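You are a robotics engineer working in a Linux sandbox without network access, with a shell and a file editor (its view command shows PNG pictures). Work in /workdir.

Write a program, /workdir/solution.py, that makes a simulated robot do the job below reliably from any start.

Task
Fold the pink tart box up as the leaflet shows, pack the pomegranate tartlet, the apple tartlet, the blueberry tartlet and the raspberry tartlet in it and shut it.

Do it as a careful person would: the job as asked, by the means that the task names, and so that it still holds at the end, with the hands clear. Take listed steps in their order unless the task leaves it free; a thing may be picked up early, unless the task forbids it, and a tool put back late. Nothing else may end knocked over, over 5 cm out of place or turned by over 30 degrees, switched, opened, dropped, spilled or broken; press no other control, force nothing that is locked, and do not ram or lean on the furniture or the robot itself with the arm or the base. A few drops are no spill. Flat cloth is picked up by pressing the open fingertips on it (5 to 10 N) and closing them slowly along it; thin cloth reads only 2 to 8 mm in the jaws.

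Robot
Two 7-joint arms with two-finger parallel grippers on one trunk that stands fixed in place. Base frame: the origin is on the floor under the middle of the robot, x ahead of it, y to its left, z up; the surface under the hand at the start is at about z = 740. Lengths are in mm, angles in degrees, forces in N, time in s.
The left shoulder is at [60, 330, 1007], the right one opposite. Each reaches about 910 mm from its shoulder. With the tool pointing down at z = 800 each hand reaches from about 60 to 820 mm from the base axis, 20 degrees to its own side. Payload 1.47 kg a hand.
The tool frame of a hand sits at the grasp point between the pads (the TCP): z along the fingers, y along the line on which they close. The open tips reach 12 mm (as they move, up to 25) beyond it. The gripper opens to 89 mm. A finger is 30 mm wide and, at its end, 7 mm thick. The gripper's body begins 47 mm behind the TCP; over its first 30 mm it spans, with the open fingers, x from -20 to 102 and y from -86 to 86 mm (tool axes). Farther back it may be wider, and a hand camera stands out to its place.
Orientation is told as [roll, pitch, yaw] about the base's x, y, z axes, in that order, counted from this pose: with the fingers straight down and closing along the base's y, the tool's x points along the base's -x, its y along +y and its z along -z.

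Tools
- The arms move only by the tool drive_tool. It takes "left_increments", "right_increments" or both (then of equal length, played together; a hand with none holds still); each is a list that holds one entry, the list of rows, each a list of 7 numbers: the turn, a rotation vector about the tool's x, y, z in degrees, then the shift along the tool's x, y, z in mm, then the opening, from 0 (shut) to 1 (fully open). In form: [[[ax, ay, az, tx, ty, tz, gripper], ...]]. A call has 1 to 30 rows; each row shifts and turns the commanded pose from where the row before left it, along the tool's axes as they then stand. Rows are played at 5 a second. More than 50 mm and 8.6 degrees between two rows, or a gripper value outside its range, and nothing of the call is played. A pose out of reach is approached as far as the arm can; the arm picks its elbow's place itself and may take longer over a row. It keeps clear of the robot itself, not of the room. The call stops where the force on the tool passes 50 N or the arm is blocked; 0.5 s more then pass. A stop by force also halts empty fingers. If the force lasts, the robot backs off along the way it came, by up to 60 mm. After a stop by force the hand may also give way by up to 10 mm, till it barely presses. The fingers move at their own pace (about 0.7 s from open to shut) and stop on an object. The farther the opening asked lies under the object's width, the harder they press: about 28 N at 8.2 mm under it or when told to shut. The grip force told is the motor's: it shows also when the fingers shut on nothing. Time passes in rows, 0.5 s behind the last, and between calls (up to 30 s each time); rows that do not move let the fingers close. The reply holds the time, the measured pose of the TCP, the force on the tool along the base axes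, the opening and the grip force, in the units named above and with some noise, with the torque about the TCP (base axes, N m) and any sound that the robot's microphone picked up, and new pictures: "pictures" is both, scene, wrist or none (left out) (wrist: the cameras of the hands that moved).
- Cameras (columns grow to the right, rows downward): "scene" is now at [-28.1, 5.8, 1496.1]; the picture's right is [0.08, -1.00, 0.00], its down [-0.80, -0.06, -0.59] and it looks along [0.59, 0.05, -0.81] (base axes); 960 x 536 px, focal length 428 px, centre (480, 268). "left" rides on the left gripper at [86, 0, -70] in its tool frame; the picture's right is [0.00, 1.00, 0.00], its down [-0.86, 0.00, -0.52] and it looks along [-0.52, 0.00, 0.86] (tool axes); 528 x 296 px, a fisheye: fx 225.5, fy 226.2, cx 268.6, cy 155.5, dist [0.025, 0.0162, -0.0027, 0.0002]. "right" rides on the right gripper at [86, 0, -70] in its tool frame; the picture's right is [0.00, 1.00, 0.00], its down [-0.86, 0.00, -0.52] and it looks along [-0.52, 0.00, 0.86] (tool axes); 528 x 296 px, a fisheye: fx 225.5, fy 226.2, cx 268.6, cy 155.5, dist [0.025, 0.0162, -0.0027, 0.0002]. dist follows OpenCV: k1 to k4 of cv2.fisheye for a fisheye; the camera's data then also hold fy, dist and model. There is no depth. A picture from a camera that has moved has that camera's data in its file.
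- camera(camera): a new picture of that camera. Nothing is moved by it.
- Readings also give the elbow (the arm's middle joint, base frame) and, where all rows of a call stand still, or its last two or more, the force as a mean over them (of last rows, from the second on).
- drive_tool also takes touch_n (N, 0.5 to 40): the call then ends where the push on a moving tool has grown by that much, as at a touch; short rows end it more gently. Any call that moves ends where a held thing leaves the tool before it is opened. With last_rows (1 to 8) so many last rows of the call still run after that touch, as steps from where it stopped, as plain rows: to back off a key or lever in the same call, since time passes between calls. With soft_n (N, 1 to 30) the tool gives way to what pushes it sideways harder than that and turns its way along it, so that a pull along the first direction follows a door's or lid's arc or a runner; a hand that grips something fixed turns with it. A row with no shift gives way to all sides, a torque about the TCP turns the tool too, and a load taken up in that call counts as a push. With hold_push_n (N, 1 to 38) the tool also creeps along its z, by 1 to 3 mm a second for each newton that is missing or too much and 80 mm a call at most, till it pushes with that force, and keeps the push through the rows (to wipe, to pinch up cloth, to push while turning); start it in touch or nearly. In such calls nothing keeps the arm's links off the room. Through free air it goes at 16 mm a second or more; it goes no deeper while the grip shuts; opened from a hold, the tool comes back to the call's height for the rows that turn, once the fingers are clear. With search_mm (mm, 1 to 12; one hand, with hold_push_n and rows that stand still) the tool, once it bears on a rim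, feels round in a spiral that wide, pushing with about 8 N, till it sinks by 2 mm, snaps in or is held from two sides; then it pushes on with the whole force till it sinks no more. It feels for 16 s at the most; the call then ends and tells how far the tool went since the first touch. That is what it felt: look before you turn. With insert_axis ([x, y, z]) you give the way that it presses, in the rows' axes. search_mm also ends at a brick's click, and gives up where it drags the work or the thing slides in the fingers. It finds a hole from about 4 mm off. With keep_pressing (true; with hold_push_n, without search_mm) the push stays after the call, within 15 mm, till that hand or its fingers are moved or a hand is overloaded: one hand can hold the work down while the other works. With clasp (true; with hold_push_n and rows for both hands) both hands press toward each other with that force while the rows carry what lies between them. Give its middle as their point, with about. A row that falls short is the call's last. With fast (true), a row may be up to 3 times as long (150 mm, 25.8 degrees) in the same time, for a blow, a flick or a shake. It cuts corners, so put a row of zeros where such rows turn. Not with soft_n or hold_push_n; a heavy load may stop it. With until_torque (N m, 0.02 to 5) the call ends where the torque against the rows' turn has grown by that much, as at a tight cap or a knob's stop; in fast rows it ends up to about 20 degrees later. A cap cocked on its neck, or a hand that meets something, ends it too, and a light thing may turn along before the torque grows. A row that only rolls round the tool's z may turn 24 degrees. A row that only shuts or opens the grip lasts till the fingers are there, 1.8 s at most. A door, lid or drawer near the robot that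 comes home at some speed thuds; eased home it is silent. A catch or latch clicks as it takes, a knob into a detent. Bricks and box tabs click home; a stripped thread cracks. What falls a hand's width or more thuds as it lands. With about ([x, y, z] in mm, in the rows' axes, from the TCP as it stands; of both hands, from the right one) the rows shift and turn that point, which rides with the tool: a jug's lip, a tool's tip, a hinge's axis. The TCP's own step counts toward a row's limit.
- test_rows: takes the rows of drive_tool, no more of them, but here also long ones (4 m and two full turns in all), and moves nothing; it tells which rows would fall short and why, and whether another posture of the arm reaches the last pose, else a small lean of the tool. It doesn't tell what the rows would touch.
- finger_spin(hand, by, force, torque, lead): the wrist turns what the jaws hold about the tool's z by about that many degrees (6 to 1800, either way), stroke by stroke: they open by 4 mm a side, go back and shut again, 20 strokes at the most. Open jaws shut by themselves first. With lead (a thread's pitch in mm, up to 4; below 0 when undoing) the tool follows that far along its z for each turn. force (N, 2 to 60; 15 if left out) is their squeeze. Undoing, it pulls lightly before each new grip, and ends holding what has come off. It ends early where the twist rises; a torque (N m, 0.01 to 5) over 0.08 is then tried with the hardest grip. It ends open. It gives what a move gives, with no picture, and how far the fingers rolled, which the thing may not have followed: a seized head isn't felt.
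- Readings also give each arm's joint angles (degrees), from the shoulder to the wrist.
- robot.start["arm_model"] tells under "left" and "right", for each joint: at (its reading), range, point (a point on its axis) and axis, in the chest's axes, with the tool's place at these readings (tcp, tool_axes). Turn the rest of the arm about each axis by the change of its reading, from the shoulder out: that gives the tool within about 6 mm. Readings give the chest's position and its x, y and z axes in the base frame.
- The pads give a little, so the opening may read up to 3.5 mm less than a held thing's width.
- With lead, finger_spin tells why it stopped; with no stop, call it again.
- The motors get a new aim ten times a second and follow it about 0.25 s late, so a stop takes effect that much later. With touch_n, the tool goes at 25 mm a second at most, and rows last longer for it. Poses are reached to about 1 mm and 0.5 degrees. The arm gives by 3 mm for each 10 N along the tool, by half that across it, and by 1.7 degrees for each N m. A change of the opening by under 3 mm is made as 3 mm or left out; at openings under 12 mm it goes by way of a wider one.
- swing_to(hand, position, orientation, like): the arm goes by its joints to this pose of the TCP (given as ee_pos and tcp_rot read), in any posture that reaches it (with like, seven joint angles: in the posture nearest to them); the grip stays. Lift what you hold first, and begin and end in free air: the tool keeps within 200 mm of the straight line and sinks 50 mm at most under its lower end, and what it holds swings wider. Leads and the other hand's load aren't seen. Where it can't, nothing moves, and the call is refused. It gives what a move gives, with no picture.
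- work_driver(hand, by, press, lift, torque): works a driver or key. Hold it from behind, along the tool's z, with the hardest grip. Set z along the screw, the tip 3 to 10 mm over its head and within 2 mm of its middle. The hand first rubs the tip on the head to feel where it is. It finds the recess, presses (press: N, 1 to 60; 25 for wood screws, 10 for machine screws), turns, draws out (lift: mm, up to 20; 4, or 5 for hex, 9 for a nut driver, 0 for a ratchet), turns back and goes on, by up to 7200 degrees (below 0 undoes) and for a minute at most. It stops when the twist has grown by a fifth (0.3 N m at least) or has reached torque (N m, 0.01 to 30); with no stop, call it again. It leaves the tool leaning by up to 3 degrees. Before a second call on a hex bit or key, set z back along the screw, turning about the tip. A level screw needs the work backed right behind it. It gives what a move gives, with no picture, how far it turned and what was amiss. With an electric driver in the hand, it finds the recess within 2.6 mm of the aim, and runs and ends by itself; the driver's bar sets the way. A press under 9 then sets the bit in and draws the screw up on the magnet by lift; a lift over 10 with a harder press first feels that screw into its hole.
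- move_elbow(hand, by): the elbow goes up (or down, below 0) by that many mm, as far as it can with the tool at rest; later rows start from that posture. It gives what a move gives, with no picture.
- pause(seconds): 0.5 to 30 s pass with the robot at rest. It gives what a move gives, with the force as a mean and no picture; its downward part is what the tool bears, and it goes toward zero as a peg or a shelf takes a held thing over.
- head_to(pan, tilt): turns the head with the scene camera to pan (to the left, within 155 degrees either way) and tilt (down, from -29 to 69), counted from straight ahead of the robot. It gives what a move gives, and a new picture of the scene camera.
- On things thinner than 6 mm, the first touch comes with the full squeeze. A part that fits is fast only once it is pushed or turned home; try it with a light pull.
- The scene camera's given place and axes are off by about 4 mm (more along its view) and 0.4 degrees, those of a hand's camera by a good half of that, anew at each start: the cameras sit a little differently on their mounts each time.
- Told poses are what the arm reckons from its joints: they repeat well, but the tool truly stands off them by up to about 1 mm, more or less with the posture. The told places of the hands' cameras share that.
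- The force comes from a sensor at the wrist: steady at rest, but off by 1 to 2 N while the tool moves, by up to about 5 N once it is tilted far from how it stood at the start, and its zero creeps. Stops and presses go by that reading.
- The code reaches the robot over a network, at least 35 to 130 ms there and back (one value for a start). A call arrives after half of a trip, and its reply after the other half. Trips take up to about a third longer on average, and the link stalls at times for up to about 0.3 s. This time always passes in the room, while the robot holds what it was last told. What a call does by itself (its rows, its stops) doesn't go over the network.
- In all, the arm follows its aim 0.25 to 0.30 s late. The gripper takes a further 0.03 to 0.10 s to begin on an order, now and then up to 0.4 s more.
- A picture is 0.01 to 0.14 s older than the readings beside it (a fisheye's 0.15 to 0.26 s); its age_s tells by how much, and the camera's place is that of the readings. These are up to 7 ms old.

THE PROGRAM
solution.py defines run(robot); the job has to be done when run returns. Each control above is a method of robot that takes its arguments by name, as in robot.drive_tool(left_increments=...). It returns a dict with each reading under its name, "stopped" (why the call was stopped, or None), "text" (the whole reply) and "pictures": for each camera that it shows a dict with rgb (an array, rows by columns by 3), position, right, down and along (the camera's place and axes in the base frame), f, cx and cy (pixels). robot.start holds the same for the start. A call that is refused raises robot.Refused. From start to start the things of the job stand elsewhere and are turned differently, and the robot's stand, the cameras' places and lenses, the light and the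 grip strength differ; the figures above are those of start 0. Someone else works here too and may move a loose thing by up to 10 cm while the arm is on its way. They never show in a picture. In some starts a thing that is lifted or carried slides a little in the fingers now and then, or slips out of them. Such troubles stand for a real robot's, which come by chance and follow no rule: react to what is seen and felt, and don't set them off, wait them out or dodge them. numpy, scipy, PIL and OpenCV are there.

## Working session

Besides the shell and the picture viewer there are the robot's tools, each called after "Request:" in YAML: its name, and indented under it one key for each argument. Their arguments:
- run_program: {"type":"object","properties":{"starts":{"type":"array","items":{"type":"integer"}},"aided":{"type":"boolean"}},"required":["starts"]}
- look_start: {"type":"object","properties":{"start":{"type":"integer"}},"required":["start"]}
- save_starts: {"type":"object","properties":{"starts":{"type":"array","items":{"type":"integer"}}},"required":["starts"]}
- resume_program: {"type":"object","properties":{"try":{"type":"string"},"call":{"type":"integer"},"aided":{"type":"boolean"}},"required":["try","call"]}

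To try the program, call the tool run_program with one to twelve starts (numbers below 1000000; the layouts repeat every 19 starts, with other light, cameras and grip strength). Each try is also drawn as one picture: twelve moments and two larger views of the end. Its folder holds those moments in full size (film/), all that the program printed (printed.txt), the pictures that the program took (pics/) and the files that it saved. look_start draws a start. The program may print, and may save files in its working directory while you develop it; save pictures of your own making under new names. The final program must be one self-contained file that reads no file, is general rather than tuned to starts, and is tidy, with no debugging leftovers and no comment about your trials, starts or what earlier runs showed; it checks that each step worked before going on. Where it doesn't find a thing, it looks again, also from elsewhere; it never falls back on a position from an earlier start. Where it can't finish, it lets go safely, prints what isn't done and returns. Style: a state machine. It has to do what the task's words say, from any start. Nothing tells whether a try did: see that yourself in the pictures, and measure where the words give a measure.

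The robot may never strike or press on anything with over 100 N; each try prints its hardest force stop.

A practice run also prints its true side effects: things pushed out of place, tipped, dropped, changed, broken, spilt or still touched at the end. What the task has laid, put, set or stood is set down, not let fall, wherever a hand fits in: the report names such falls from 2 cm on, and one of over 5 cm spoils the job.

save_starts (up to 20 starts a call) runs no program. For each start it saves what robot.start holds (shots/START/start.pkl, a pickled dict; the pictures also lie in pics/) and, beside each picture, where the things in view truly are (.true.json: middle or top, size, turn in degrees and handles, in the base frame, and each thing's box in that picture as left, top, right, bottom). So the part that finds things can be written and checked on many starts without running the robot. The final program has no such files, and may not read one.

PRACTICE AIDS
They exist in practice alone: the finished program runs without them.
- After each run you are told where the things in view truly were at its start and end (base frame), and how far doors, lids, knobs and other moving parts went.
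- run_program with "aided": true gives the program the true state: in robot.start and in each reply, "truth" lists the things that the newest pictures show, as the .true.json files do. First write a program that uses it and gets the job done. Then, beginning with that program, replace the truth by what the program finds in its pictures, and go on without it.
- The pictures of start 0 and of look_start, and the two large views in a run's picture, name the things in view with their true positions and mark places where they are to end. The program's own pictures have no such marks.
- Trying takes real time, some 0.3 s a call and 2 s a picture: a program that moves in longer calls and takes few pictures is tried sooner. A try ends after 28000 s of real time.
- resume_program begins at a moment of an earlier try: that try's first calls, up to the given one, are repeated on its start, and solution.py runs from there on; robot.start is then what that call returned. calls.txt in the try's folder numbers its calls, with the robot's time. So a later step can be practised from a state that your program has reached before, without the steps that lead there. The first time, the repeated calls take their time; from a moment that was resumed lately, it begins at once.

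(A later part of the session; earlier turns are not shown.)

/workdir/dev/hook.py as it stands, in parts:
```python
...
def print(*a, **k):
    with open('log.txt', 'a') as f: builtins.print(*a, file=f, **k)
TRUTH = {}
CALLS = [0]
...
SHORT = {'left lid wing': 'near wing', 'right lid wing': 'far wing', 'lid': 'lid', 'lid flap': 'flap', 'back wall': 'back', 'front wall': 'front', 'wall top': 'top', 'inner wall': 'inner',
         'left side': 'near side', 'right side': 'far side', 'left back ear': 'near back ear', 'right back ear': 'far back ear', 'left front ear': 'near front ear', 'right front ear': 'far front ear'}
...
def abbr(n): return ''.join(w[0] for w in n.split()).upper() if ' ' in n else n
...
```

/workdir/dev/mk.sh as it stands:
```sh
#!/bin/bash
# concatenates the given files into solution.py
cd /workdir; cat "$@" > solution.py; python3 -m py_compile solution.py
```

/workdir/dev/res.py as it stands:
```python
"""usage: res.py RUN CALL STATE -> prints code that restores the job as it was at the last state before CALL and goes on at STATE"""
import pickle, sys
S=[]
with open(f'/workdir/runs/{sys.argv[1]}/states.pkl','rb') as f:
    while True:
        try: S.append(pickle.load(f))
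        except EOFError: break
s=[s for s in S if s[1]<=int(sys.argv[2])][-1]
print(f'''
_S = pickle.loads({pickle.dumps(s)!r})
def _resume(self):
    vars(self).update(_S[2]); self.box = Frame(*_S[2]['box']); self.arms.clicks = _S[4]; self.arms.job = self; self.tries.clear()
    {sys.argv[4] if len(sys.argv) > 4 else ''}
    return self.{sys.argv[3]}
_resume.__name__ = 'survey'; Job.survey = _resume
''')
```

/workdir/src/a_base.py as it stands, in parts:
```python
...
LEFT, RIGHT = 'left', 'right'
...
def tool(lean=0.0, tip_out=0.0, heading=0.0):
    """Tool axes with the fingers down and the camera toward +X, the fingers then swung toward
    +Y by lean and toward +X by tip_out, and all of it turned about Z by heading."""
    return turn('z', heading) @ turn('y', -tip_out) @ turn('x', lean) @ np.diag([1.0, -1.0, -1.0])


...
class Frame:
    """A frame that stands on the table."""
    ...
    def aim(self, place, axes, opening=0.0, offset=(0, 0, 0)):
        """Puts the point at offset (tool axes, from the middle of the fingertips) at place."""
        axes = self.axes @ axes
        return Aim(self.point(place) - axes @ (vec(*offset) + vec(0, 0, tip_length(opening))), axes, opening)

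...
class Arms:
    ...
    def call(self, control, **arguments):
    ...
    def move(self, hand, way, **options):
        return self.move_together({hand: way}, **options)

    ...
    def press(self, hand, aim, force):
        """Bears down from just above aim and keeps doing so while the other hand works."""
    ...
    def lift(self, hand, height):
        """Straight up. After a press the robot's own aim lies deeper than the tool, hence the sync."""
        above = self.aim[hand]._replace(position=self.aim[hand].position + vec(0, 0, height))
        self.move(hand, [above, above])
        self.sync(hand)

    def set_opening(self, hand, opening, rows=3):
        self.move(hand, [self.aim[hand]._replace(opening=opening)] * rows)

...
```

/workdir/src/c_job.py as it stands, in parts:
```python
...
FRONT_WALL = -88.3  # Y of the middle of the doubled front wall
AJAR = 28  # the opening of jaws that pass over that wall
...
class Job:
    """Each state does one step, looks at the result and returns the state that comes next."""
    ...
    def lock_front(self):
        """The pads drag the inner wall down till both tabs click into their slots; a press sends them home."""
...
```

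```bash
cd /workdir; python3 -c "
import cv2,numpy as np
ims=[cv2.imread(f'runs/042_start199/pics/{n}.png') for n in ('158_right','186_right','209_right','226_left')]
ims=[cv2.resize(i,None,fx=1.8,fy=1.8,interpolation=cv2.INTER_CUBIC) for i in ims]
cv2.imwrite('/tmp/v.png',np.vstack([np.hstack(ims[:2]),np.hstack(ims[2:])]))"; cat src/a_base.py
```

```text
"""Fold the pink tart box, pack the four tartlets and shut it.

The job is a state machine (see Job). Before each step the box is measured, by fitting a drawing
of it to a picture, and the next step is chosen from what is still unfolded.

Box frame: origin under the middle of the base, X away from the robot, Y toward the lid, Z up.
Lengths are in mm, angles in degrees, forces in N.
"""
import contextlib
import re
from collections import Counter, namedtuple

import cv2
import numpy as np
from scipy.optimize import linear_sum_assignment
from scipy.spatial.transform import Rotation

TABLE = 740.0
LEFT, RIGHT = 'left', 'right'
NEAR, FAR = -1, 1
SHOULDER = {LEFT: (60, 330, 1007), RIGHT: (60, -330, 1007)}
OPEN = 88.9
CAMERA = (86, 0, -70)  # in the tool frame
X, Y, Z = np.eye(3)


class Mishap(Exception):
    """A move or a step did not go as planned."""


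class OutOfReach(Mishap):
    """A move went only as far as the arm could."""


# ---------------------------------------------------------------- geometry

Aim = namedtuple('Aim', 'position axes opening')
DOWN = np.diag([-1.0, 1.0, -1.0])


def vec(*values):
    return np.array(values, float)


def cos_sin(angle):
    return np.cos(np.radians(angle)), np.sin(np.radians(angle))


def turn(axis, angle):
    """Matrix of a turn about 'x', 'y', 'z' or a unit vector."""
    axis = np.eye(3)['xyz'.index(axis)] if isinstance(axis, str) else axis
    return cv2.Rodrigues(axis * np.radians(angle))[0]


def tool(lean=0.0, tip_out=0.0, heading=0.0):
    """Tool axes with the fingers down and the camera toward +X, the fingers then swung toward
    +Y by lean and toward +X by tip_out, and all of it turned about Z by heading."""
    return turn('z', heading) @ turn('y', -tip_out) @ turn('x', lean) @ np.diag([1.0, -1.0, -1.0])


def tip_length(opening):
    """How far the fingertips reach beyond the TCP."""
    return np.sqrt(55 ** 2 - (opening / 2 - 9) ** 2) - 30.04


def wrist(aim):
    return aim.position - 247 * aim.axes[:, 2]


class Frame:
    """A frame that stands on the table."""

    def __init__(self, x, y, yaw=0.0):
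        self.origin, self.axes, self.yaw = vec(x, y, TABLE), turn('z', yaw), yaw

    def point(self, local):
        return self.origin + np.asarray(local, float) @ self.axes.T

    def local(self, point):
        return (np.asarray(point, float) - self.origin) @ self.axes

    def aim(self, place, axes, opening=0.0, offset=(0, 0, 0)):
        """Puts the point at offset (tool axes, from the middle of the fingertips) at place."""
        axes = self.axes @ axes
        return Aim(self.point(place) - axes @ (vec(*offset) + vec(0, 0, tip_length(opening))), axes, opening)

    def against(self, axes, hinge, flat, folded, angle, radius):
        """Shut fingers on the outside of a panel that has turned by angle from flat toward folded."""
        c, s = cos_sin(angle)
        along, outward = c * flat + s * folded, s * flat - c * folded
        corner = np.clip(outward @ axes / 0.3, -1, 1) * vec(15, 6.5, 0)
        return self.aim(vec(*hinge) + radius * along + 1.5 * outward + axes @ corner, axes)

    def pitched(self, angle):
        """This frame tipped up about the foot of the front wall."""
        frame, foot = Frame(0, 0, self.yaw), vec(0, -93, 0)
        frame.axes = self.axes @ turn('x', angle)
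        frame.origin = self.point(foot) - frame.axes @ foot
        return frame


# ---------------------------------------------------------------- arms

class Arms:
    """Moves of both hands through absolute aims, on top of the robot's incremental rows."""

    def __init__(self, robot):
        self.robot, self.reading = robot, dict(robot.start)
        self.aim = {hand: self.measured(hand) for hand in (LEFT, RIGHT)}
        self.clicks = 0
        self.gripping = None  # the hand that is meant to have something in its jaws

    def call(self, control, **arguments):
        try:
            reply = getattr(self.robot, control)(**arguments)
        except self.robot.Refused as refusal:
            raise Mishap(f'{control} was refused: {refusal}') from refusal
        self.reading.update(reply)
        self.clicks += sum(line.count('click') for line in reply['text'].splitlines() if line.startswith('heard'))
        return reply

    def measured(self, hand):
        axes = Rotation.from_euler('xyz', self.reading[hand + '_tcp_rot'], degrees=True).as_matrix() @ DOWN
        return Aim(vec(*self.reading[hand + '_ee_pos']), axes, float(np.clip(self.opening(hand), 0, OPEN)))

    def opening(self, hand):
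        return self.reading[hand + '_opening']

    def squeeze(self, hand):
        return self.reading[hand + '_finger_force']

    def tip(self, hand):
        position, axes, opening = self.measured(hand)
        return position + axes[:, 2] * tip_length(opening)

    def sync(self, hand):
        self.aim[hand] = self.measured(hand)._replace(opening=self.aim[hand].opening)

    def subdivide(self, hand, way, step):
        aims = [self.aim[hand]]
        for goal in way:
            start = aims[-1]
            shift = goal.position - start.position
            twist = Rotation.from_matrix(start.axes.T @ goal.axes).as_rotvec()
            count = int(max(np.linalg.norm(shift) / step, np.degrees(np.linalg.norm(twist)) / 8.3)) + 1
            aims += [Aim(start.position + shift * k, start.axes @ Rotation.from_rotvec(twist * k).as_matrix(),
                         goal.opening) for k in np.arange(1, count + 1) / count]
        return aims[1:]

    def rows(self, hand, aims):
        rows = []
        for start, goal in zip([self.aim[hand]] + aims, aims):
            twist = np.degrees(Rotation.from_matrix(start.axes.T @ goal.axes).as_rotvec())
            rows.append([*twist.tolist(), *((goal.position - start.position) @ start.axes).tolist(),
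                         float(goal.opening / OPEN)])
        return rows

    def move_together(self, ways, step=40.0, **options):
        """Plays a way for each hand. Tells whether it ended at a touch that was asked for."""
        paths = {hand: self.subdivide(hand, way, step) for hand, way in ways.items()}
        length = max(map(len, paths.values()))
        paths = {hand: path + path[-1:] * (length - len(path)) for hand, path in paths.items()}
        for first in range(0, length, 30):
            rows = {hand + '_increments': [self.rows(hand, path[first:first + 30])] for hand, path in paths.items()}
            reply = self.call('drive_tool', **rows, **options)
            trouble = reply['stopped'] or next((s for s in reply['text'].splitlines() if 'out of reach' in s), '')
            for hand, path in paths.items():
                self.aim[hand] = path[first:first + 30][-1]
                if trouble or 'hold_push_n' in options:
                    self.sync(hand)
            if 'as was asked' in trouble:
                return True
            if 'left the tool' in trouble and f'{self.gripping} hand' not in trouble:
                # Card that gives way between the jaws is reported as lost; the way goes on from there.
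                row = re.search(r'row (\d+)', trouble)
                done = min(first + (int(row[1]) if row else 30), length) - 1
                return self.move_together({hand: path[done:] for hand, path in paths.items()}, step, **options)
            if trouble:
                for hand in paths:
                    self.aim[hand] = self.measured(hand) if hand != self.gripping else self.aim[hand]
                raise (Mishap if reply['stopped'] else OutOfReach)(trouble)
        return False

    def move(self, hand, way, **options):
        return self.move_together({hand: way}, **options)

    def swing(self, hand, aim, like):
        orientation = Rotation.from_matrix(aim.axes @ DOWN).as_euler('xyz', degrees=True)
        reply = self.call('swing_to', hand=hand, position=aim.position.tolist(), orientation=orientation.tolist(),
                          like=[float(angle) for angle in like])
        self.sync(hand)
        if reply['stopped']:
            raise Mishap(reply['stopped'])

    def raise_elbow(self, hand):
        """Leaning the tool to and fro lets the elbow sink, and with it the wrist toward the table."""
        reach = wrist(self.aim[hand]) - SHOULDER[hand]
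        elbow, up = (v - reach * (v @ reach) / (reach @ reach)
                     for v in (vec(*self.reading[hand + '_elbow']) - SHOULDER[hand], Z))
        room = np.linalg.norm(elbow) * np.linalg.norm(up) - elbow[2]
        if room > 25:
            with contextlib.suppress(Mishap):
                self.call('move_elbow', hand=hand, by=float(room))
            self.sync(hand)

    def press(self, hand, aim, force):
        """Bears down from just above aim and keeps doing so while the other hand works."""
        self.move(hand, [aim._replace(position=aim.position + vec(0, 0, 3))])
        # The arm yields away from its shoulder under load; pressing a little toward it cancels that.
        home = (SHOULDER[hand] - aim.position) * vec(1, 1, 0)
        way = (0.3 * home / np.linalg.norm(home) - vec(0, 0, 1)) @ aim.axes
        self.move(hand, [self.aim[hand]] * 8, hold_push_n=force, keep_pressing=True,
                  insert_axis=(way / np.linalg.norm(way)).tolist())

    def lift(self, hand, height):
        """Straight up. After a press the robot's own aim lies deeper than the tool, hence the sync."""
        above = self.aim[hand]._replace(position=self.aim[hand].position + vec(0, 0, height))
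        self.move(hand, [above, above])
        self.sync(hand)

    def set_opening(self, hand, opening, rows=3):
        self.move(hand, [self.aim[hand]._replace(opening=opening)] * rows)

    def wait(self, seconds):
        self.call('pause', seconds=float(seconds))

    def picture(self, camera, control='camera', **arguments):
        """A new picture, with the places of the hands that may show in it."""
        picture = self.call(control, **(arguments or {'camera': camera}))['pictures'][camera]
        return dict(picture, position=vec(*picture['position']), hands=[*map(self.measured, (LEFT, RIGHT))])
```

View /tmp/v.png

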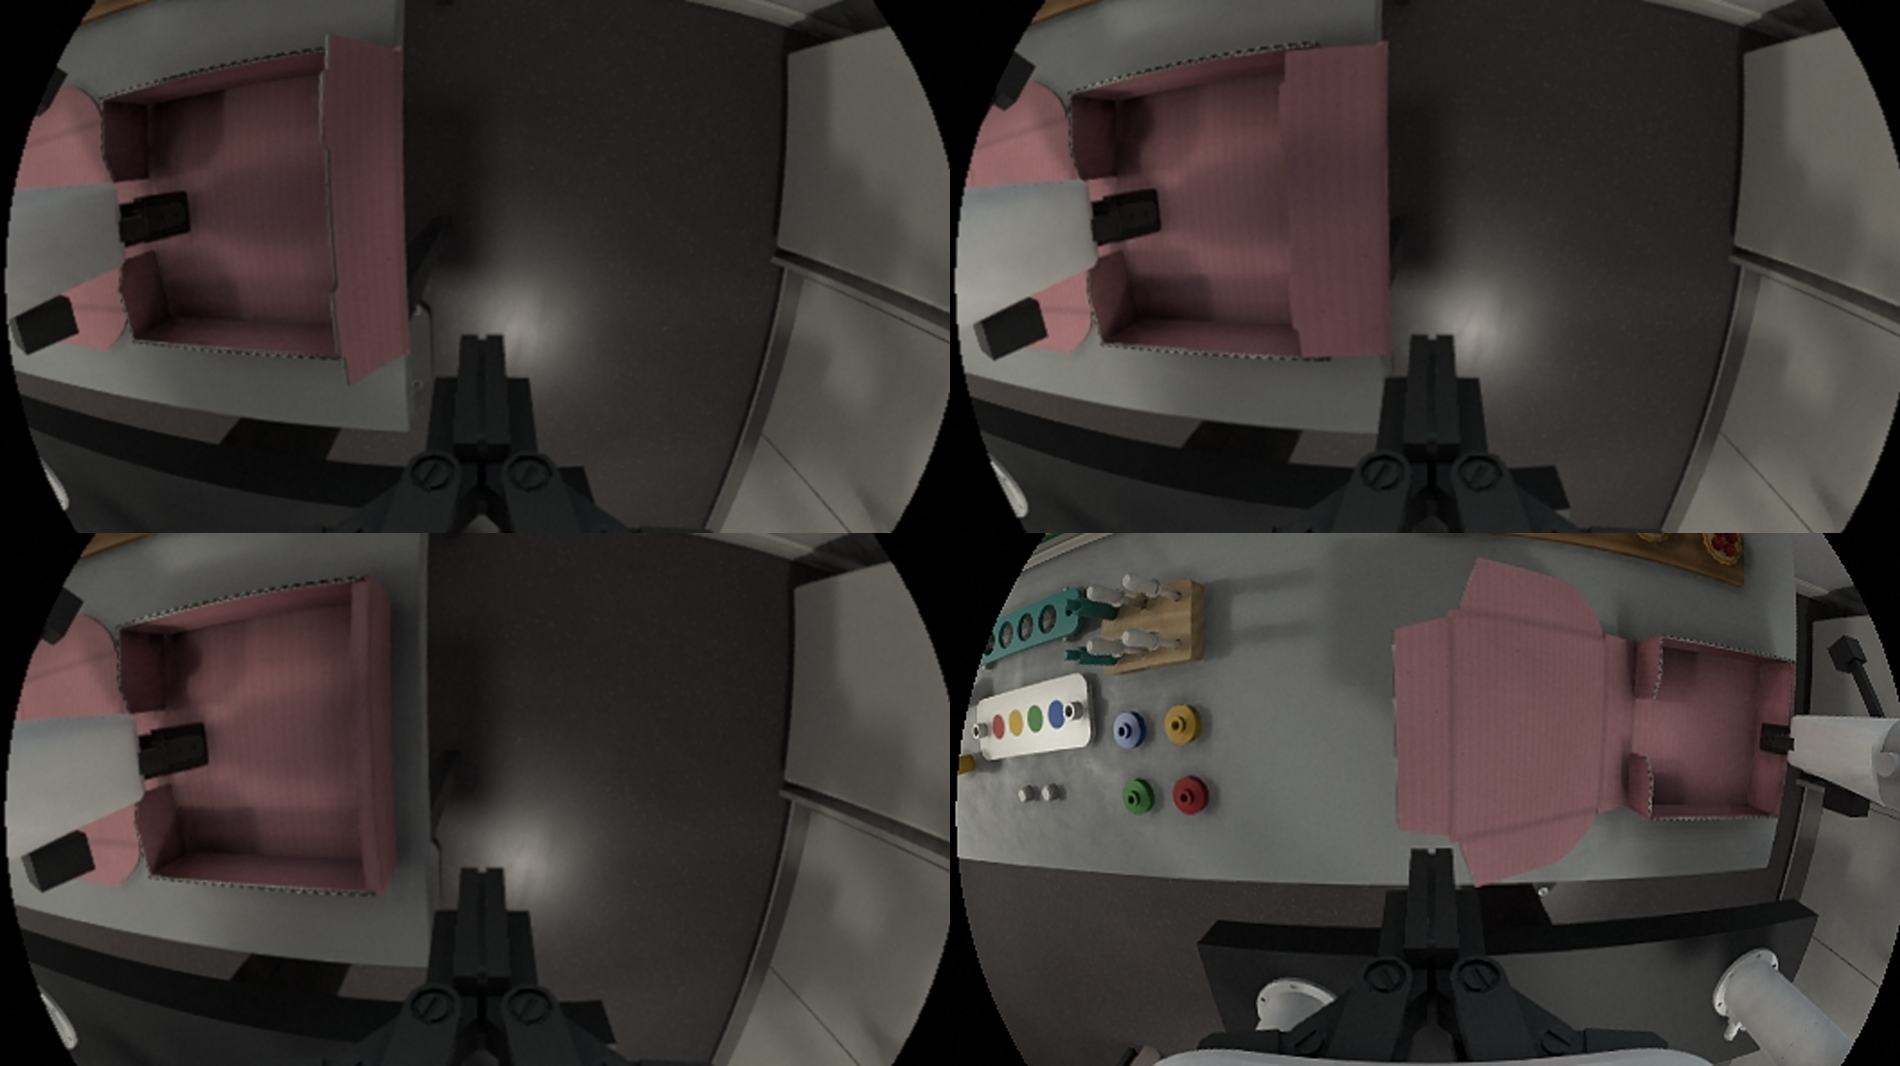

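```bash
cd /workdir; cat > dev/lock.py <<'E'
import glob,re,sys
for d in sorted(glob.glob('runs/*/log.txt')):
    run=d.split('/')[1]
    if int(run[:3])<int(sys.argv[1]): continue
    t=open(d).read()
    blocks=re.findall(r'== lock_front.*?(?=\n== )',t,re.S)
    if not blocks: continue
    out=[]
    for b in blocks:
        L=b.split('\n')[1:]
        cl=[f"{i}:{l.count('click')}" for i,l in enumerate(L) if 'click' in l]
        m=[l for l in L if l.startswith('   box')]
        out.append(f"n{len(L)} {','.join(cl)} "+(' '.join(re.findall(r'(?:front|top|inner)=\S+',m[-1])) if m else ''))
    e=re.search(r"END.*",t); e=e[0] if e else ''
    print(run,' | '.join(out),'END',*re.findall(r"'(?:front|top|inner)': (\S+?)[,}]",e))
E
python3 dev/lock.py 24
```

```text
029_start24 n9 5:2 front=88/89 END 89.5 86.0 93.2
030_start114 n9 5:2 front=89/89 top=81/90 inner=90/89 END 89.4 86.3 92.9
030_start115 n9 5:2 front=87/89 top=72/90 inner=93/89 END 89.5 85.9 93.2
030_start118 n9  front=52/52 top=70/55 inner=69/66 | n0   | n9  front=51/52 top=68/53 inner=67/68 | n0   | n9  front=51/52 top=72/54 inner=69/67 | n0   | n9  front=52/52 top=68/52 inner=71/70 | n0   END 52.3 52.5 66.8
030_start119 n9 5:2 front=84/90 top=75/93 inner=85/86 END 89.4 87.0 92.2
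030_start121 n9 5:2 front=86/90 top=75/94 inner=85/86 END 89.5 88.5 90.7
030_start124 n9 5:2 front=88/89 top=69/89 inner=96/90 END 89.4 85.8 93.4
030_start127 n9  front=90/90 top=101/70 inner=69/109 | n6  front=87/90 top=66/70 inner=87/108 | n6  front=88/90 top=69/70 inner=87/108 END 89.5 80.4 98.6
030_start129 n9 5:2 front=88/89 top=95/88 inner=77/91 END 89.5 86.0 93.2
033_start135 n9 0:2 front=87/89 top=97/89 inner=90/90 END 89.4 86.0 93.1
033_start136 n9 0:2 front=88/89 top=90/88 inner=74/91 END 89.4 86.5 92.6
033_start137 n9 0:2 front=87/89 top=102/88 inner=85/91 END 89.4 86.2 93.0
033_start138 n9 0:2 front=87/90 top=90/85 inner=75/94 END 89.5 84.8 94.4
033_start139 n9 0:2 front=88/89 top=87/87 inner=76/92 END 89.5 85.5 93.7
033_start140 n9 0:2 front=87/89 top=84/91 inner=81/89 END 89.4 87.4 91.8
033_start141 n9 0:2 front=88/90 top=102/95 inner=85/85 END 89.4 90.1 89.1
033_start142 n9 0:2 front=88/90 top=98/94 inner=90/85 END 89.4 89.3 89.9
033_start144 n10 1:2 front=88/89 top=96/90 inner=69/89 END 89.4 87.2 92.0
033_start145 n9 0:2 front=87/90 top=78/89 inner=87/90 END 89.4 86.7 92.5
033_start146 n9 0:2 front=87/89 top=99/90 inner=89/89 END 89.5 85.1 94.0
033_start147 n9 0:2 front=88/89 top=98/89 inner=90/90 END 89.4 86.2 93.0
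034_start152 n9 0:2 front=87 top=89 inner=77 END
034_start153 n9 0:2 front=87 top=87 inner=78 END
034_start154 n9 0:2 front=88 top=99 inner=88 END
034_start156 n10 1:2 front=88 top=104 inner=84 END
034_start157 n10 1:2 front=87 top=87 inner=78 END
034_start158 n9 0:2 front=88 top=100 inner=88 END
034_start162 n9 0:2 front=88 top=87 inner=77 END
034_start167 n9 0:2 front=88 top=98 inner=88 END
034_start168 n9 0:2 front=88 top=104 inner=84 END
034_start169 n9 0:2 front=88 top=102 inner=85 END
034_start170 n9 0:2 front=88 top=102 inner=85 END
035_start171 n11 2:2 front=88/89 top=98/89 inner=90/90 END 89.5 85.8 93.4
035_start172 n9 0:2 front=87/90 top=87/94 inner=78/85 END 89.4 88.2 91.0
035_start173 n9 0:2 front=88/90 top=96/92 inner=90/87 END 89.4 87.8 91.4
035_start175 n9 0:2 front=88/89 top=101/87 inner=87/92 END 89.5 86.5 92.6
035_start181 n9 0:2 front=88/89 top=99/92 inner=87/88 END 89.4 87.5 91.7
035_start182 n10 1:2 front=88/90 top=104/86 inner=83/93 END 89.5 84.8 94.3
035_start186 n11 2:2 front=87/89 top=87/88 inner=78/91 END 89.5 85.0 94.2
035_start187 n2   | n10 1:2 front=88/89 top=102/89 inner=85/90 END 89.4 87.4 91.8
035_start188 n9 0:2 front=87/89 top=93/92 inner=72/88 END 89.4 87.5 91.6
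035_start189 n9 0:2 front=88/89 top=99/89 inner=89/91 END 89.4 86.2 92.9
036_start171 n9 0:2 front=87/89 top=88/92 inner=76/87 END 89.4 87.3 91.9
036_start172 n9 0:2 front=88/89 top=99/91 inner=88/88 END 89.4 87.9 91.3
036_start176 n9 0:2 front=87/90 top=99/93 inner=87/86 END 89.4 89.2 90.0
036_start177 n10 1:2 front=87/90 top=96/94 inner=69/86 END 89.4 87.4 91.8
036_start186 n11 2:2 front=88/89 top=98/90 inner=90/90 END 89.5 86.0 93.2
036_start189 n9 0:2 front=88/89 top=101/90 inner=86/89 END 89.4 87.1 92.1
```

```bash
cd /workdir; echo "STOP_AT='lay_lid'" > /tmp/stop.py; dev/mk.sh src/*.py dev/hook.py dev/aid.py /tmp/stop.py
```

```text
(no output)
```

Request:
run_program:
  starts: [199]
  aided: true

```text
start 199: the program ran to its end; ended at 346 s after 162 calls; force stops 0; side effects: tart box front is still touched; tart box inner is still touched; picture: runs/043_start199/film.png
truly, at the start (base frame, mm): pink tart box middle [436.0, 30.0, 741.0], turned -11.0 degrees; pomegranate tartlet middle [655.0, 122.0, 761.0], turned -93.0 degrees; pink tart box inside top [436.0, 32.0, 743.0], turned -11.0 degrees; apple tartlet middle [650.0, 30.0, 761.0], turned -53.0 degrees; blueberry tartlet middle [646.0, -62.0, 761.0], turned -13.0 degrees; raspberry tartlet middle [641.0, -154.0, 761.0], turned 27.0 degrees; pink tart box lid middle [480.0, 255.0, 741.0], turned to 0.0 degrees (shut 90.0, open 0.0); pink tart box back wall middle [459.0, 145.0, 741.0], turned to -0.0 degrees (shut 90.0, open 0.0); pink tart box right lid wing middle [581.0, 239.0, 741.0], turned to 0.0 degrees (shut 90.0, open 0.0); lolly stick middle [520.0, 410.0, 795.0], turned -90.0 degrees; pink tart box right back ear middle [569.0, 123.0, 741.0], turned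 to 0.0 degrees (shut 90.0, open 0.0); lolly stick middle [570.0, 410.0, 795.0], turned -90.0 degrees; pink tart box left lid wing middle [381.0, 278.0, 741.0], turned to 0.0 degrees (shut 90.0, open 0.0); pink tart box inner wall middle [402.0, -141.0, 741.0], turned to 0.0 degrees (shut 90.0, open 0.0); pink tart box left back ear middle [349.0, 166.0, 741.0], turned to 0.0 degrees (shut 90.0, open 0.0); pink tart box lid flap middle [501.0, 361.0, 741.0], turned to 0.0 degrees (shut 90.0, open 0.0)
truly, at the end (base frame, mm): pink tart box middle [430.0, -146.0, 741.0], turned 0.0 degrees; pomegranate tartlet middle [655.0, 122.0, 761.0], turned -93.0 degrees; pink tart box inside top [430.0, -144.0, 743.0], turned 0.0 degrees; apple tartlet middle [650.0, 30.0, 761.0], turned -53.0 degrees; blueberry tartlet middle [646.0, -62.0, 761.0], turned -13.0 degrees; raspberry tartlet middle [641.0, -154.0, 761.0], turned 27.0 degrees; pink tart box wall top middle [430.0, -234.0, 792.0], turned to 93.2 degrees (shut 90.0, open 0.0); pink tart box front wall middle [430.0, -238.0, 767.0], turned to 89.7 degrees (shut 90.0, open 0.0); pink tart box inner wall middle [430.0, -231.0, 767.0], turned to 87.3 degrees (shut 90.0, open 0.0); pink tart box right front ear middle [487.0, -234.0, 767.0], turned to 89.6 degrees (shut 90.0, open 0.0); pink tart box right side middle [516.0, -145.0, 767.0], turned to 89.9 degrees (shut 90.0, open 0.0); pink tart box left side middle [343.0, -146.0, 767.0], turned to 90.0 degrees (shut 90.0, open 0.0); pink tart box lid flap middle [428.0, 158.0, 865.0], turned to 1.4 degrees (shut 90.0, open 0.0); pink tart box right back ear middle [487.0, -56.0, 767.0], turned to 86.6 degrees (shut 90.0, open 0.0); pink tart box left back ear middle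 [371.0, -56.0, 767.0], turned to 85.4 degrees (shut 90.0, open 0.0); pink tart box back wall middle [429.0, -32.0, 755.0], turned to 30.6 degrees (shut 90.0, open 0.0)
truly, parts that move: pink tart box lid turns from 90 (shut) to 0 (open) degrees: 0 at the start, -1.2 to 10.8 on the way, 10.8 at the end; pink tart box back wall turns from 90 (shut) to 0 (open) degrees: -0 at the start, -0 to 30.6 on the way, 30.6 at the end; pink tart box right lid wing turns from 90 (shut) to 0 (open) degrees: 0 at the start, 0 to 0 on the way, 0 at the end; pink tart box right back ear turns from 90 (shut) to 0 (open) degrees: 0 at the start, -48.2 to 158.7 on the way, 86.6 at the end; pink tart box left lid wing turns from 90 (shut) to 0 (open) degrees: 0 at the start, 0 to 0 on the way, 0 at the end; pink tart box inner wall turns from 90 (shut) to 0 (open) degrees: 0 at the start, 0 to 112.1 on the way, 87.3 at the end; pink tart box left back ear turns from 90 (shut) to 0 (open) degrees: 0 at the start, -68.5 to 129.9 on the way, 85.4 at the end; pink tart box lid flap turns from 90 (shut) to 0 (open) degrees: 0 at the start, 0 to 2.2 on the way, 1.4 at the end
```

```bash
cd /workdir; sed -n '/== bend_front/,/== raise_back/p' runs/043_start199/log.txt | cut -c1-250; sed -n 122,160p runs/043_start199/calls.txt | tr '\n' ';'
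```

```text
== bend_front t266 #125
  #126 t273 drive R [  1.3 -52.1  31.1] F[0.3 3.  4.1] o0.0/21.1 e1297
  #127 t278 drive R [   0.6 -100.6  124.4] F[0.3 0.1 0.2] o0.0/21.7 e1304
  #128 t280 drive R [ -38.5 -171.6  145.6] F[-0.2 -0.1  0.3] o0.0/21.8 e1275
   box [ 431.  -188.6] -0.8 m1 err [-1.   0.4] 0.2 tilt 0 front=48/49 top=51/53 inner=20/14
== bend_front t280 #129
== roll_front t280 #129
  #130 t285 drive R [  0.1 -59.2  68.7] F[ 0.3 -5.8 -1.4] o88.7/1.5 e1293
  #131 t289 drive R [  2.2 -77.5  26.9] F[ 0.4 -6.6  8.3] o31.9/4.4 e1298
  #132 t291 drive R [  1.8 -83.   22.4] F[ 0.1 -3.9 10.1] o31.9/4.5 e1294
  #133 t292 drive R [  1.7 -85.1  22.5] F[ 0.9 -2.8  7.3] o28.1/8.6 e1294
  #134 t294 drive R [  1.8 -86.7  22.8] F[ 0.6 -0.1  6.8] o23.5/16.2 e1295
  #135 t295 drive R [  1.7 -89.7  23.4] F[-0.8 -2.4  8.3] o17.1/14.8 e1295
  #136 t296 drive R [  1.7 -90.   23.7] F[ 0.9 -2.7  5. ] o11.3/23.0 e1297
  #137 t298 drive R [  1.8 -89.3  23.4] F[ 0.8 -3.4  5.6] o9.6/21.3 e1297
== lock_front t298 #137
  #138 t300 drive R [  1.7 -89.3  22.3] F[-6.1 -4.9 23.8] o9.6/21.6 e1297
  #139 t302 drive R [  1.8 -89.2  21.8] F[-9.  -5.1 29.8] o9.6/21.6 e1297 j[22, 3, -14, 148, 2, 28, 8] heard: click, click
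  #140 t305 drive R [  1.6 -89.1  22.1] F[0.1 0.  0.4] o27.5/0.0 e1297
  #141 t306 drive R [  0.2 -89.8  69.5] F[ 0.1 -0.1  0.1] o27.5/0.0 e1303
  #142 t308 drive R [  0.3 -87.9  80. ] F[-0.1 -0.   0.3] o0.0/22.8 e1304
  #143 t308 drive R [ -0.4 -87.9  58.1] F[-0.   0.1  0.2] o0.0/22.7 e1303
  #144 t311 drive R [ -0.9 -86.6  53.2] F[-4.4  0.6 26.2] o0.0/22.3 e1302
  #145 t312 drive R [ -5.1 -88.8  89.8] F[ 0.  -0.2  0.2] o0.0/22.7 e1304
  #146 t314 drive R [ -37.8 -150.9  148.3] F[-0.2 -0.2  0.5] o0.0/22.6 e1271
   box [ 431.2 -188.6] -1.0 m1 err [-0.8  0.4] 0.0 tilt 0 front=88/90 top=96/93 inner=69/86
== raise_back t314 #147
122 259.1 s drive_tool;123 264.4 s drive_tool;124 266.2 s drive_tool;125 266.3 s camera;126 273.4 s drive_tool;127 278.0 s drive_tool;128 280.0 s drive_tool;129 280.0 s camera;130 284.9 s drive_tool;131 289.4 s drive_tool;132 290.6 s drive_tool;133 292.1 s drive_tool;134 293.6 s drive_tool;135 295.2 s drive_tool;136 296.2 s drive_tool;137 297.7 s drive_tool;138 299.9 s drive_tool;139 302.1 s drive_tool;140 304.8 s drive_tool;141 306.1 s drive_tool;142 307.6 s drive_tool;143 308.4 s drive_tool;144 310.6 s drive_tool;145 311.8 s drive_tool;146 314.2 s drive_tool;147 314.2 s camera;148 316.1 s drive_tool;149 317.0 s drive_tool;150 318.8 s drive_tool;151 322.4 s drive_tool;152 323.8 s drive_tool;153 325.5 s drive_tool;154 327.3 s move_elbow;155 328.5 s drive_tool;156 330.1 s drive_tool;157 331.4 s drive_tool;158 332.8 s drive_tool;159 339.4 s drive_tool;160 344.5 s drive_tool;
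```

```bash
cd /workdir; cat > /tmp/tr.py <<'E'

def show(self, tag=''):
    for cam in ('scene', RIGHT): self.arms.call('camera', camera=cam)
    tf = {v: TRUTH['pink tart box ' + k] for k, v in SHORT.items() if 'pink tart box ' + k in TRUTH and TRUTH['pink tart box ' + k]['at'] >= CALLS[0] - 1}
    b = TRUTH.get('pink tart box', {})
    print('   TRUE', tag, b.get('centre'), b.get('yaw'), b.get('tilt'), {abbr(k): v['now'] for k, v in tf.items() if k in ('front', 'top', 'inner', 'near side', 'far side', 'near front ear', 'far front ear')})
E
python3 dev/res.py 043_start199 137 probe "self.arms.clicks = 0" > /tmp/probe.py; cat /tmp/tr.py >> /tmp/probe.py; cat >> /tmp/probe.py <<'E'
def probe(self):
    arms = self.arms
    arms.aim[RIGHT] = arms.aim[RIGHT]._replace(opening=2.0)
    print('start', {k: arms.reading[k] for k in arms.reading if k.startswith('right') or k.startswith('left_ft')}, arms.reading['text'][-300:])
    show(self, 'start')
    for force in (24, 29, 35, 38):
        if arms.clicks < 2:
            arms.move(RIGHT, [arms.aim[RIGHT]] * 8, hold_push_n=force)
            show(self, force)
    raise SystemExit
Job.probe = probe
E
dev/mk.sh src/*.py dev/hook.py dev/aid.py /tmp/probe.py
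```

```text
(no output)
```

Request:
resume_program:
  try: "042_start199"
  call: 141
  aided: true

```text
start 199: the program ran to its end; ended at 315 s after 14 calls; force stops 0; side effects: tart box is still touched; tart box front is still touched; tart box inner is still touched; picture: runs/044_start199/film.png
truly, at the start (base frame, mm): pink tart box middle [436.0, 30.0, 741.0], turned -11.0 degrees; pomegranate tartlet middle [655.0, 122.0, 761.0], turned -93.0 degrees; pink tart box inside top [436.0, 32.0, 743.0], turned -11.0 degrees; apple tartlet middle [650.0, 30.0, 761.0], turned -53.0 degrees; blueberry tartlet middle [646.0, -62.0, 761.0], turned -13.0 degrees; raspberry tartlet middle [641.0, -154.0, 761.0], turned 27.0 degrees; pink tart box lid middle [480.0, 255.0, 741.0], turned to 0.0 degrees (shut 90.0, open 0.0); pink tart box back wall middle [459.0, 145.0, 741.0], turned to -0.0 degrees (shut 90.0, open 0.0); pink tart box right lid wing middle [581.0, 239.0, 741.0], turned to 0.0 degrees (shut 90.0, open 0.0); lolly stick middle [520.0, 410.0, 795.0], turned -90.0 degrees; pink tart box right back ear middle [569.0, 123.0, 741.0], turned to 0.0 degrees (shut 90.0, open 0.0); lolly stick middle [570.0, 410.0, 795.0], turned -90.0 degrees; pink tart box left lid wing middle [381.0, 278.0, 741.0], turned to 0.0 degrees (shut 90.0, open 0.0); pink tart box inner wall middle [402.0, -141.0, 741.0], turned to 0.0 degrees (shut 90.0, open 0.0); pink tart box left back ear middle [349.0, 166.0, 741.0], turned to 0.0 degrees (shut 90.0, open 0.0); pink tart box lid flap middle [501.0, 361.0, 741.0], turned to 0.0 degrees (shut 90.0, open 0.0)
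truly, at the end (base frame, mm): pink tart box middle [435.0, -187.0, 741.0], turned 0.0 degrees; pomegranate tartlet middle [655.0, 122.0, 761.0], turned -93.0 degrees; pink tart box inside top [435.0, -185.0, 743.0], turned 0.0 degrees; apple tartlet middle [650.0, 30.0, 761.0], turned -53.0 degrees; blueberry tartlet middle [646.0, -62.0, 761.0], turned -13.0 degrees; raspberry tartlet middle [641.0, -154.0, 761.0], turned 27.0 degrees; pink tart box inner wall middle [435.0, -272.0, 769.0], turned to 108.3 degrees (shut 90.0, open 0.0); pink tart box front wall middle [435.0, -279.0, 767.0], turned to 90.4 degrees (shut 90.0, open 0.0); pink tart box wall top middle [435.0, -275.0, 794.0], turned to 71.9 degrees (shut 90.0, open 0.0); pink tart box right front ear middle [492.0, -275.0, 767.0], turned to 89.9 degrees (shut 90.0, open 0.0); pink tart box left front ear middle [378.0, -275.0, 767.0], turned to 89.9 degrees (shut 90.0, open 0.0); pink tart box back wall middle [435.0, -70.0, 742.0], turned to 0.1 degrees (shut 90.0, open 0.0); pink tart box right back ear middle [493.0, -98.0, 767.0], turned to 87.6 degrees (shut 90.0, open 0.0); pink tart box left back ear middle [377.0, -96.0, 767.0], turned to 84.7 degrees (shut 90.0, open 0.0); pink tart box left side middle [348.0, -187.0, 767.0], turned to 90.2 degrees (shut 90.0, open 0.0); pink tart box right side middle [521.0, -187.0, 767.0], turned to 89.9 degrees (shut 90.0, open 0.0)
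truly, parts that move: pink tart box lid turns from 90 (shut) to 0 (open) degrees: 0 at the start, 0 to 0 on the way, -0 at the end; pink tart box back wall turns from 90 (shut) to 0 (open) degrees: -0 at the start, -0 to 0.1 on the way, 0.1 at the end; pink tart box right lid wing turns from 90 (shut) to 0 (open) degrees: 0 at the start, 0 to 0 on the way, 0 at the end; pink tart box right back ear turns from 90 (shut) to 0 (open) degrees: 0 at the start, -47.9 to 160.3 on the way, 87.6 at the end; pink tart box left lid wing turns from 90 (shut) to 0 (open) degrees: 0 at the start, 0 to 0 on the way, 0 at the end; pink tart box inner wall turns from 90 (shut) to 0 (open) degrees: 0 at the start, 0 to 126.7 on the way, 108.3 at the end; pink tart box left back ear turns from 90 (shut) to 0 (open) degrees: 0 at the start, -68.5 to 129.2 on the way, 84.7 at the end; pink tart box lid flap turns from 90 (shut) to 0 (open) degrees: 0 at the start, 0 to 0 on the way, 0 at the end
```

```bash
cd /workdir; cat $(ls -d runs/* | tail -1)/log.txt | cut -c1-700
```

```text
start {'left_ft_force': [-1.7, -0.2, 28.2], 'right_ee_pos': [432.5, -276.0, 787.0], 'right_tcp_rot': [0.5, -0.4, 179.7], 'right_ft_force': [-1.2, -7.1, 3.2], 'right_moment': [-0.08, 0.2, 0.11], 'right_opening': 9.3, 'right_finger_force': 22.0, 'right_joint angles': [21.0, 3.4, -12.4, 147.7, 0.6, 29.5, 8.4], 'right_elbow': [128.0, -316.1, 1296.0], "right joints allow a turn about the tool's z of": [170.0, -180.0]} 
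right_joint angles: [21.0, 3.4, -12.4, 147.7, 0.6, 29.5, 8.4]
right_elbow: [128.0, -316.1, 1296.0]
right joints allow a turn about the tool's z of: [170.0, -180.0]
chest position: [-0.4, 0.2, 1007.0]
chest axes: [[1.0, 0.0, 0.0005], [0.0, 1.0, 0.0], [-0.0005, 0.0, 1.0]]
head pan, tilt: [-0.1, 51.9]
   TRUE start [434.0, -188.0, 741.0] 0.0 0 {'front': 90.5, 'top': 60.9, 'inner': 118.6, 'NS': 90.1, 'FS': 89.8, 'NFE': 90.0, 'FFE': 90.0}
  #3 t308 drive R [  2.9 -87.4  22.2] F[-10.9  -9.1  25.6] o9.3/21.6 e1296
   TRUE 24 [435.0, -187.0, 741.0] 0.0 0 {'front': 90.5, 'top': 61.2, 'inner': 118.3, 'NS': 90.1, 'FS': 89.8, 'NFE': 90.0, 'FFE': 90.0}
  #6 t310 drive R [  3.1 -87.3  21.7] F[-11.6  -9.5  29.5] o9.3/21.7 e1296
   TRUE 29 [435.0, -187.0, 741.0] 0.0 0 {'front': 90.5, 'top': 63.4, 'inner': 116.3, 'NS': 90.1, 'FS': 89.8, 'NFE': 90.0, 'FFE': 90.0}
  #9 t312 drive R [  5.1 -87.   16.9] F[-11.1 -10.1  32.1] o9.6/21.8 e1295
   TRUE 35 [435.0, -187.0, 741.0] 0.0 0 {'front': 90.5, 'top': 69.2, 'inner': 110.8, 'NS': 90.2, 'FS': 89.9, 'NFE': 90.0, 'FFE': 90.0}
  #12 t315 drive R [  7.5 -87.    9.7] F[ -8.6 -10.1  33.1] o9.6/22.2 e1293
   TRUE 38 [435.0, -187.0, 741.0] 0.0 0 {'front': 90.4, 'top': 71.9, 'inner': 108.3, 'NS': 90.2, 'FS': 89.9, 'NFE': 89.9, 'FFE': 89.9}
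END {'back': 0.1, 'front': 90.4, 'top': 71.9, 'inner': 108.3, 'NS': 90.2, 'FS': 89.9, 'NBE': 84.7, 'FBE': 87.6, 'NFE': 89.9, 'FFE': 89.9}
```

```bash
cd /workdir; python3 dev/res.py 043_start199 137 probe "self.arms.clicks = 0" > /tmp/probe.py; cat /tmp/tr.py >> /tmp/probe.py; cat >> /tmp/probe.py <<'E'
def probe(self):
    arms = self.arms
    self.box = box = Frame(434, -187.5, -0.5)
    arms.aim[RIGHT] = arms.aim[RIGHT]._replace(opening=2.0)
    print('start', {k: arms.reading[k] for k in arms.reading if k.startswith('right') or k.startswith('left_ft')}, [l for l in arms.reading['text'].splitlines() if 'heard' in l])
    show(self, 'start')
    arms.move(RIGHT, [arms.aim[RIGHT]] * 8, hold_push_n=35); show(self, 35)
    arms.set_opening(RIGHT, AJAR); show(self, 'open')
    arms.lift(RIGHT, 60)
    arms.move(RIGHT, [box.aim((0, FRONT_WALL, 80), tool(), opening) for opening in (AJAR, 0, 0, 0)]); show(self, 'above')
    arms.press(RIGHT, box.aim((0, FRONT_WALL, 55), tool()), 24); show(self, 'press 24')
    arms.lift(RIGHT, 50); show(self, 'lifted')
    arms.press(RIGHT, box.aim((0, FRONT_WALL, 55), tool()), 36); show(self, 'press 36')
    arms.lift(RIGHT, 50); show(self, 'lifted')
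    raise SystemExit
Job.probe = probe
E
dev/mk.sh src/*.py dev/hook.py dev/aid.py /tmp/probe.py
```

```text
(no output)
```

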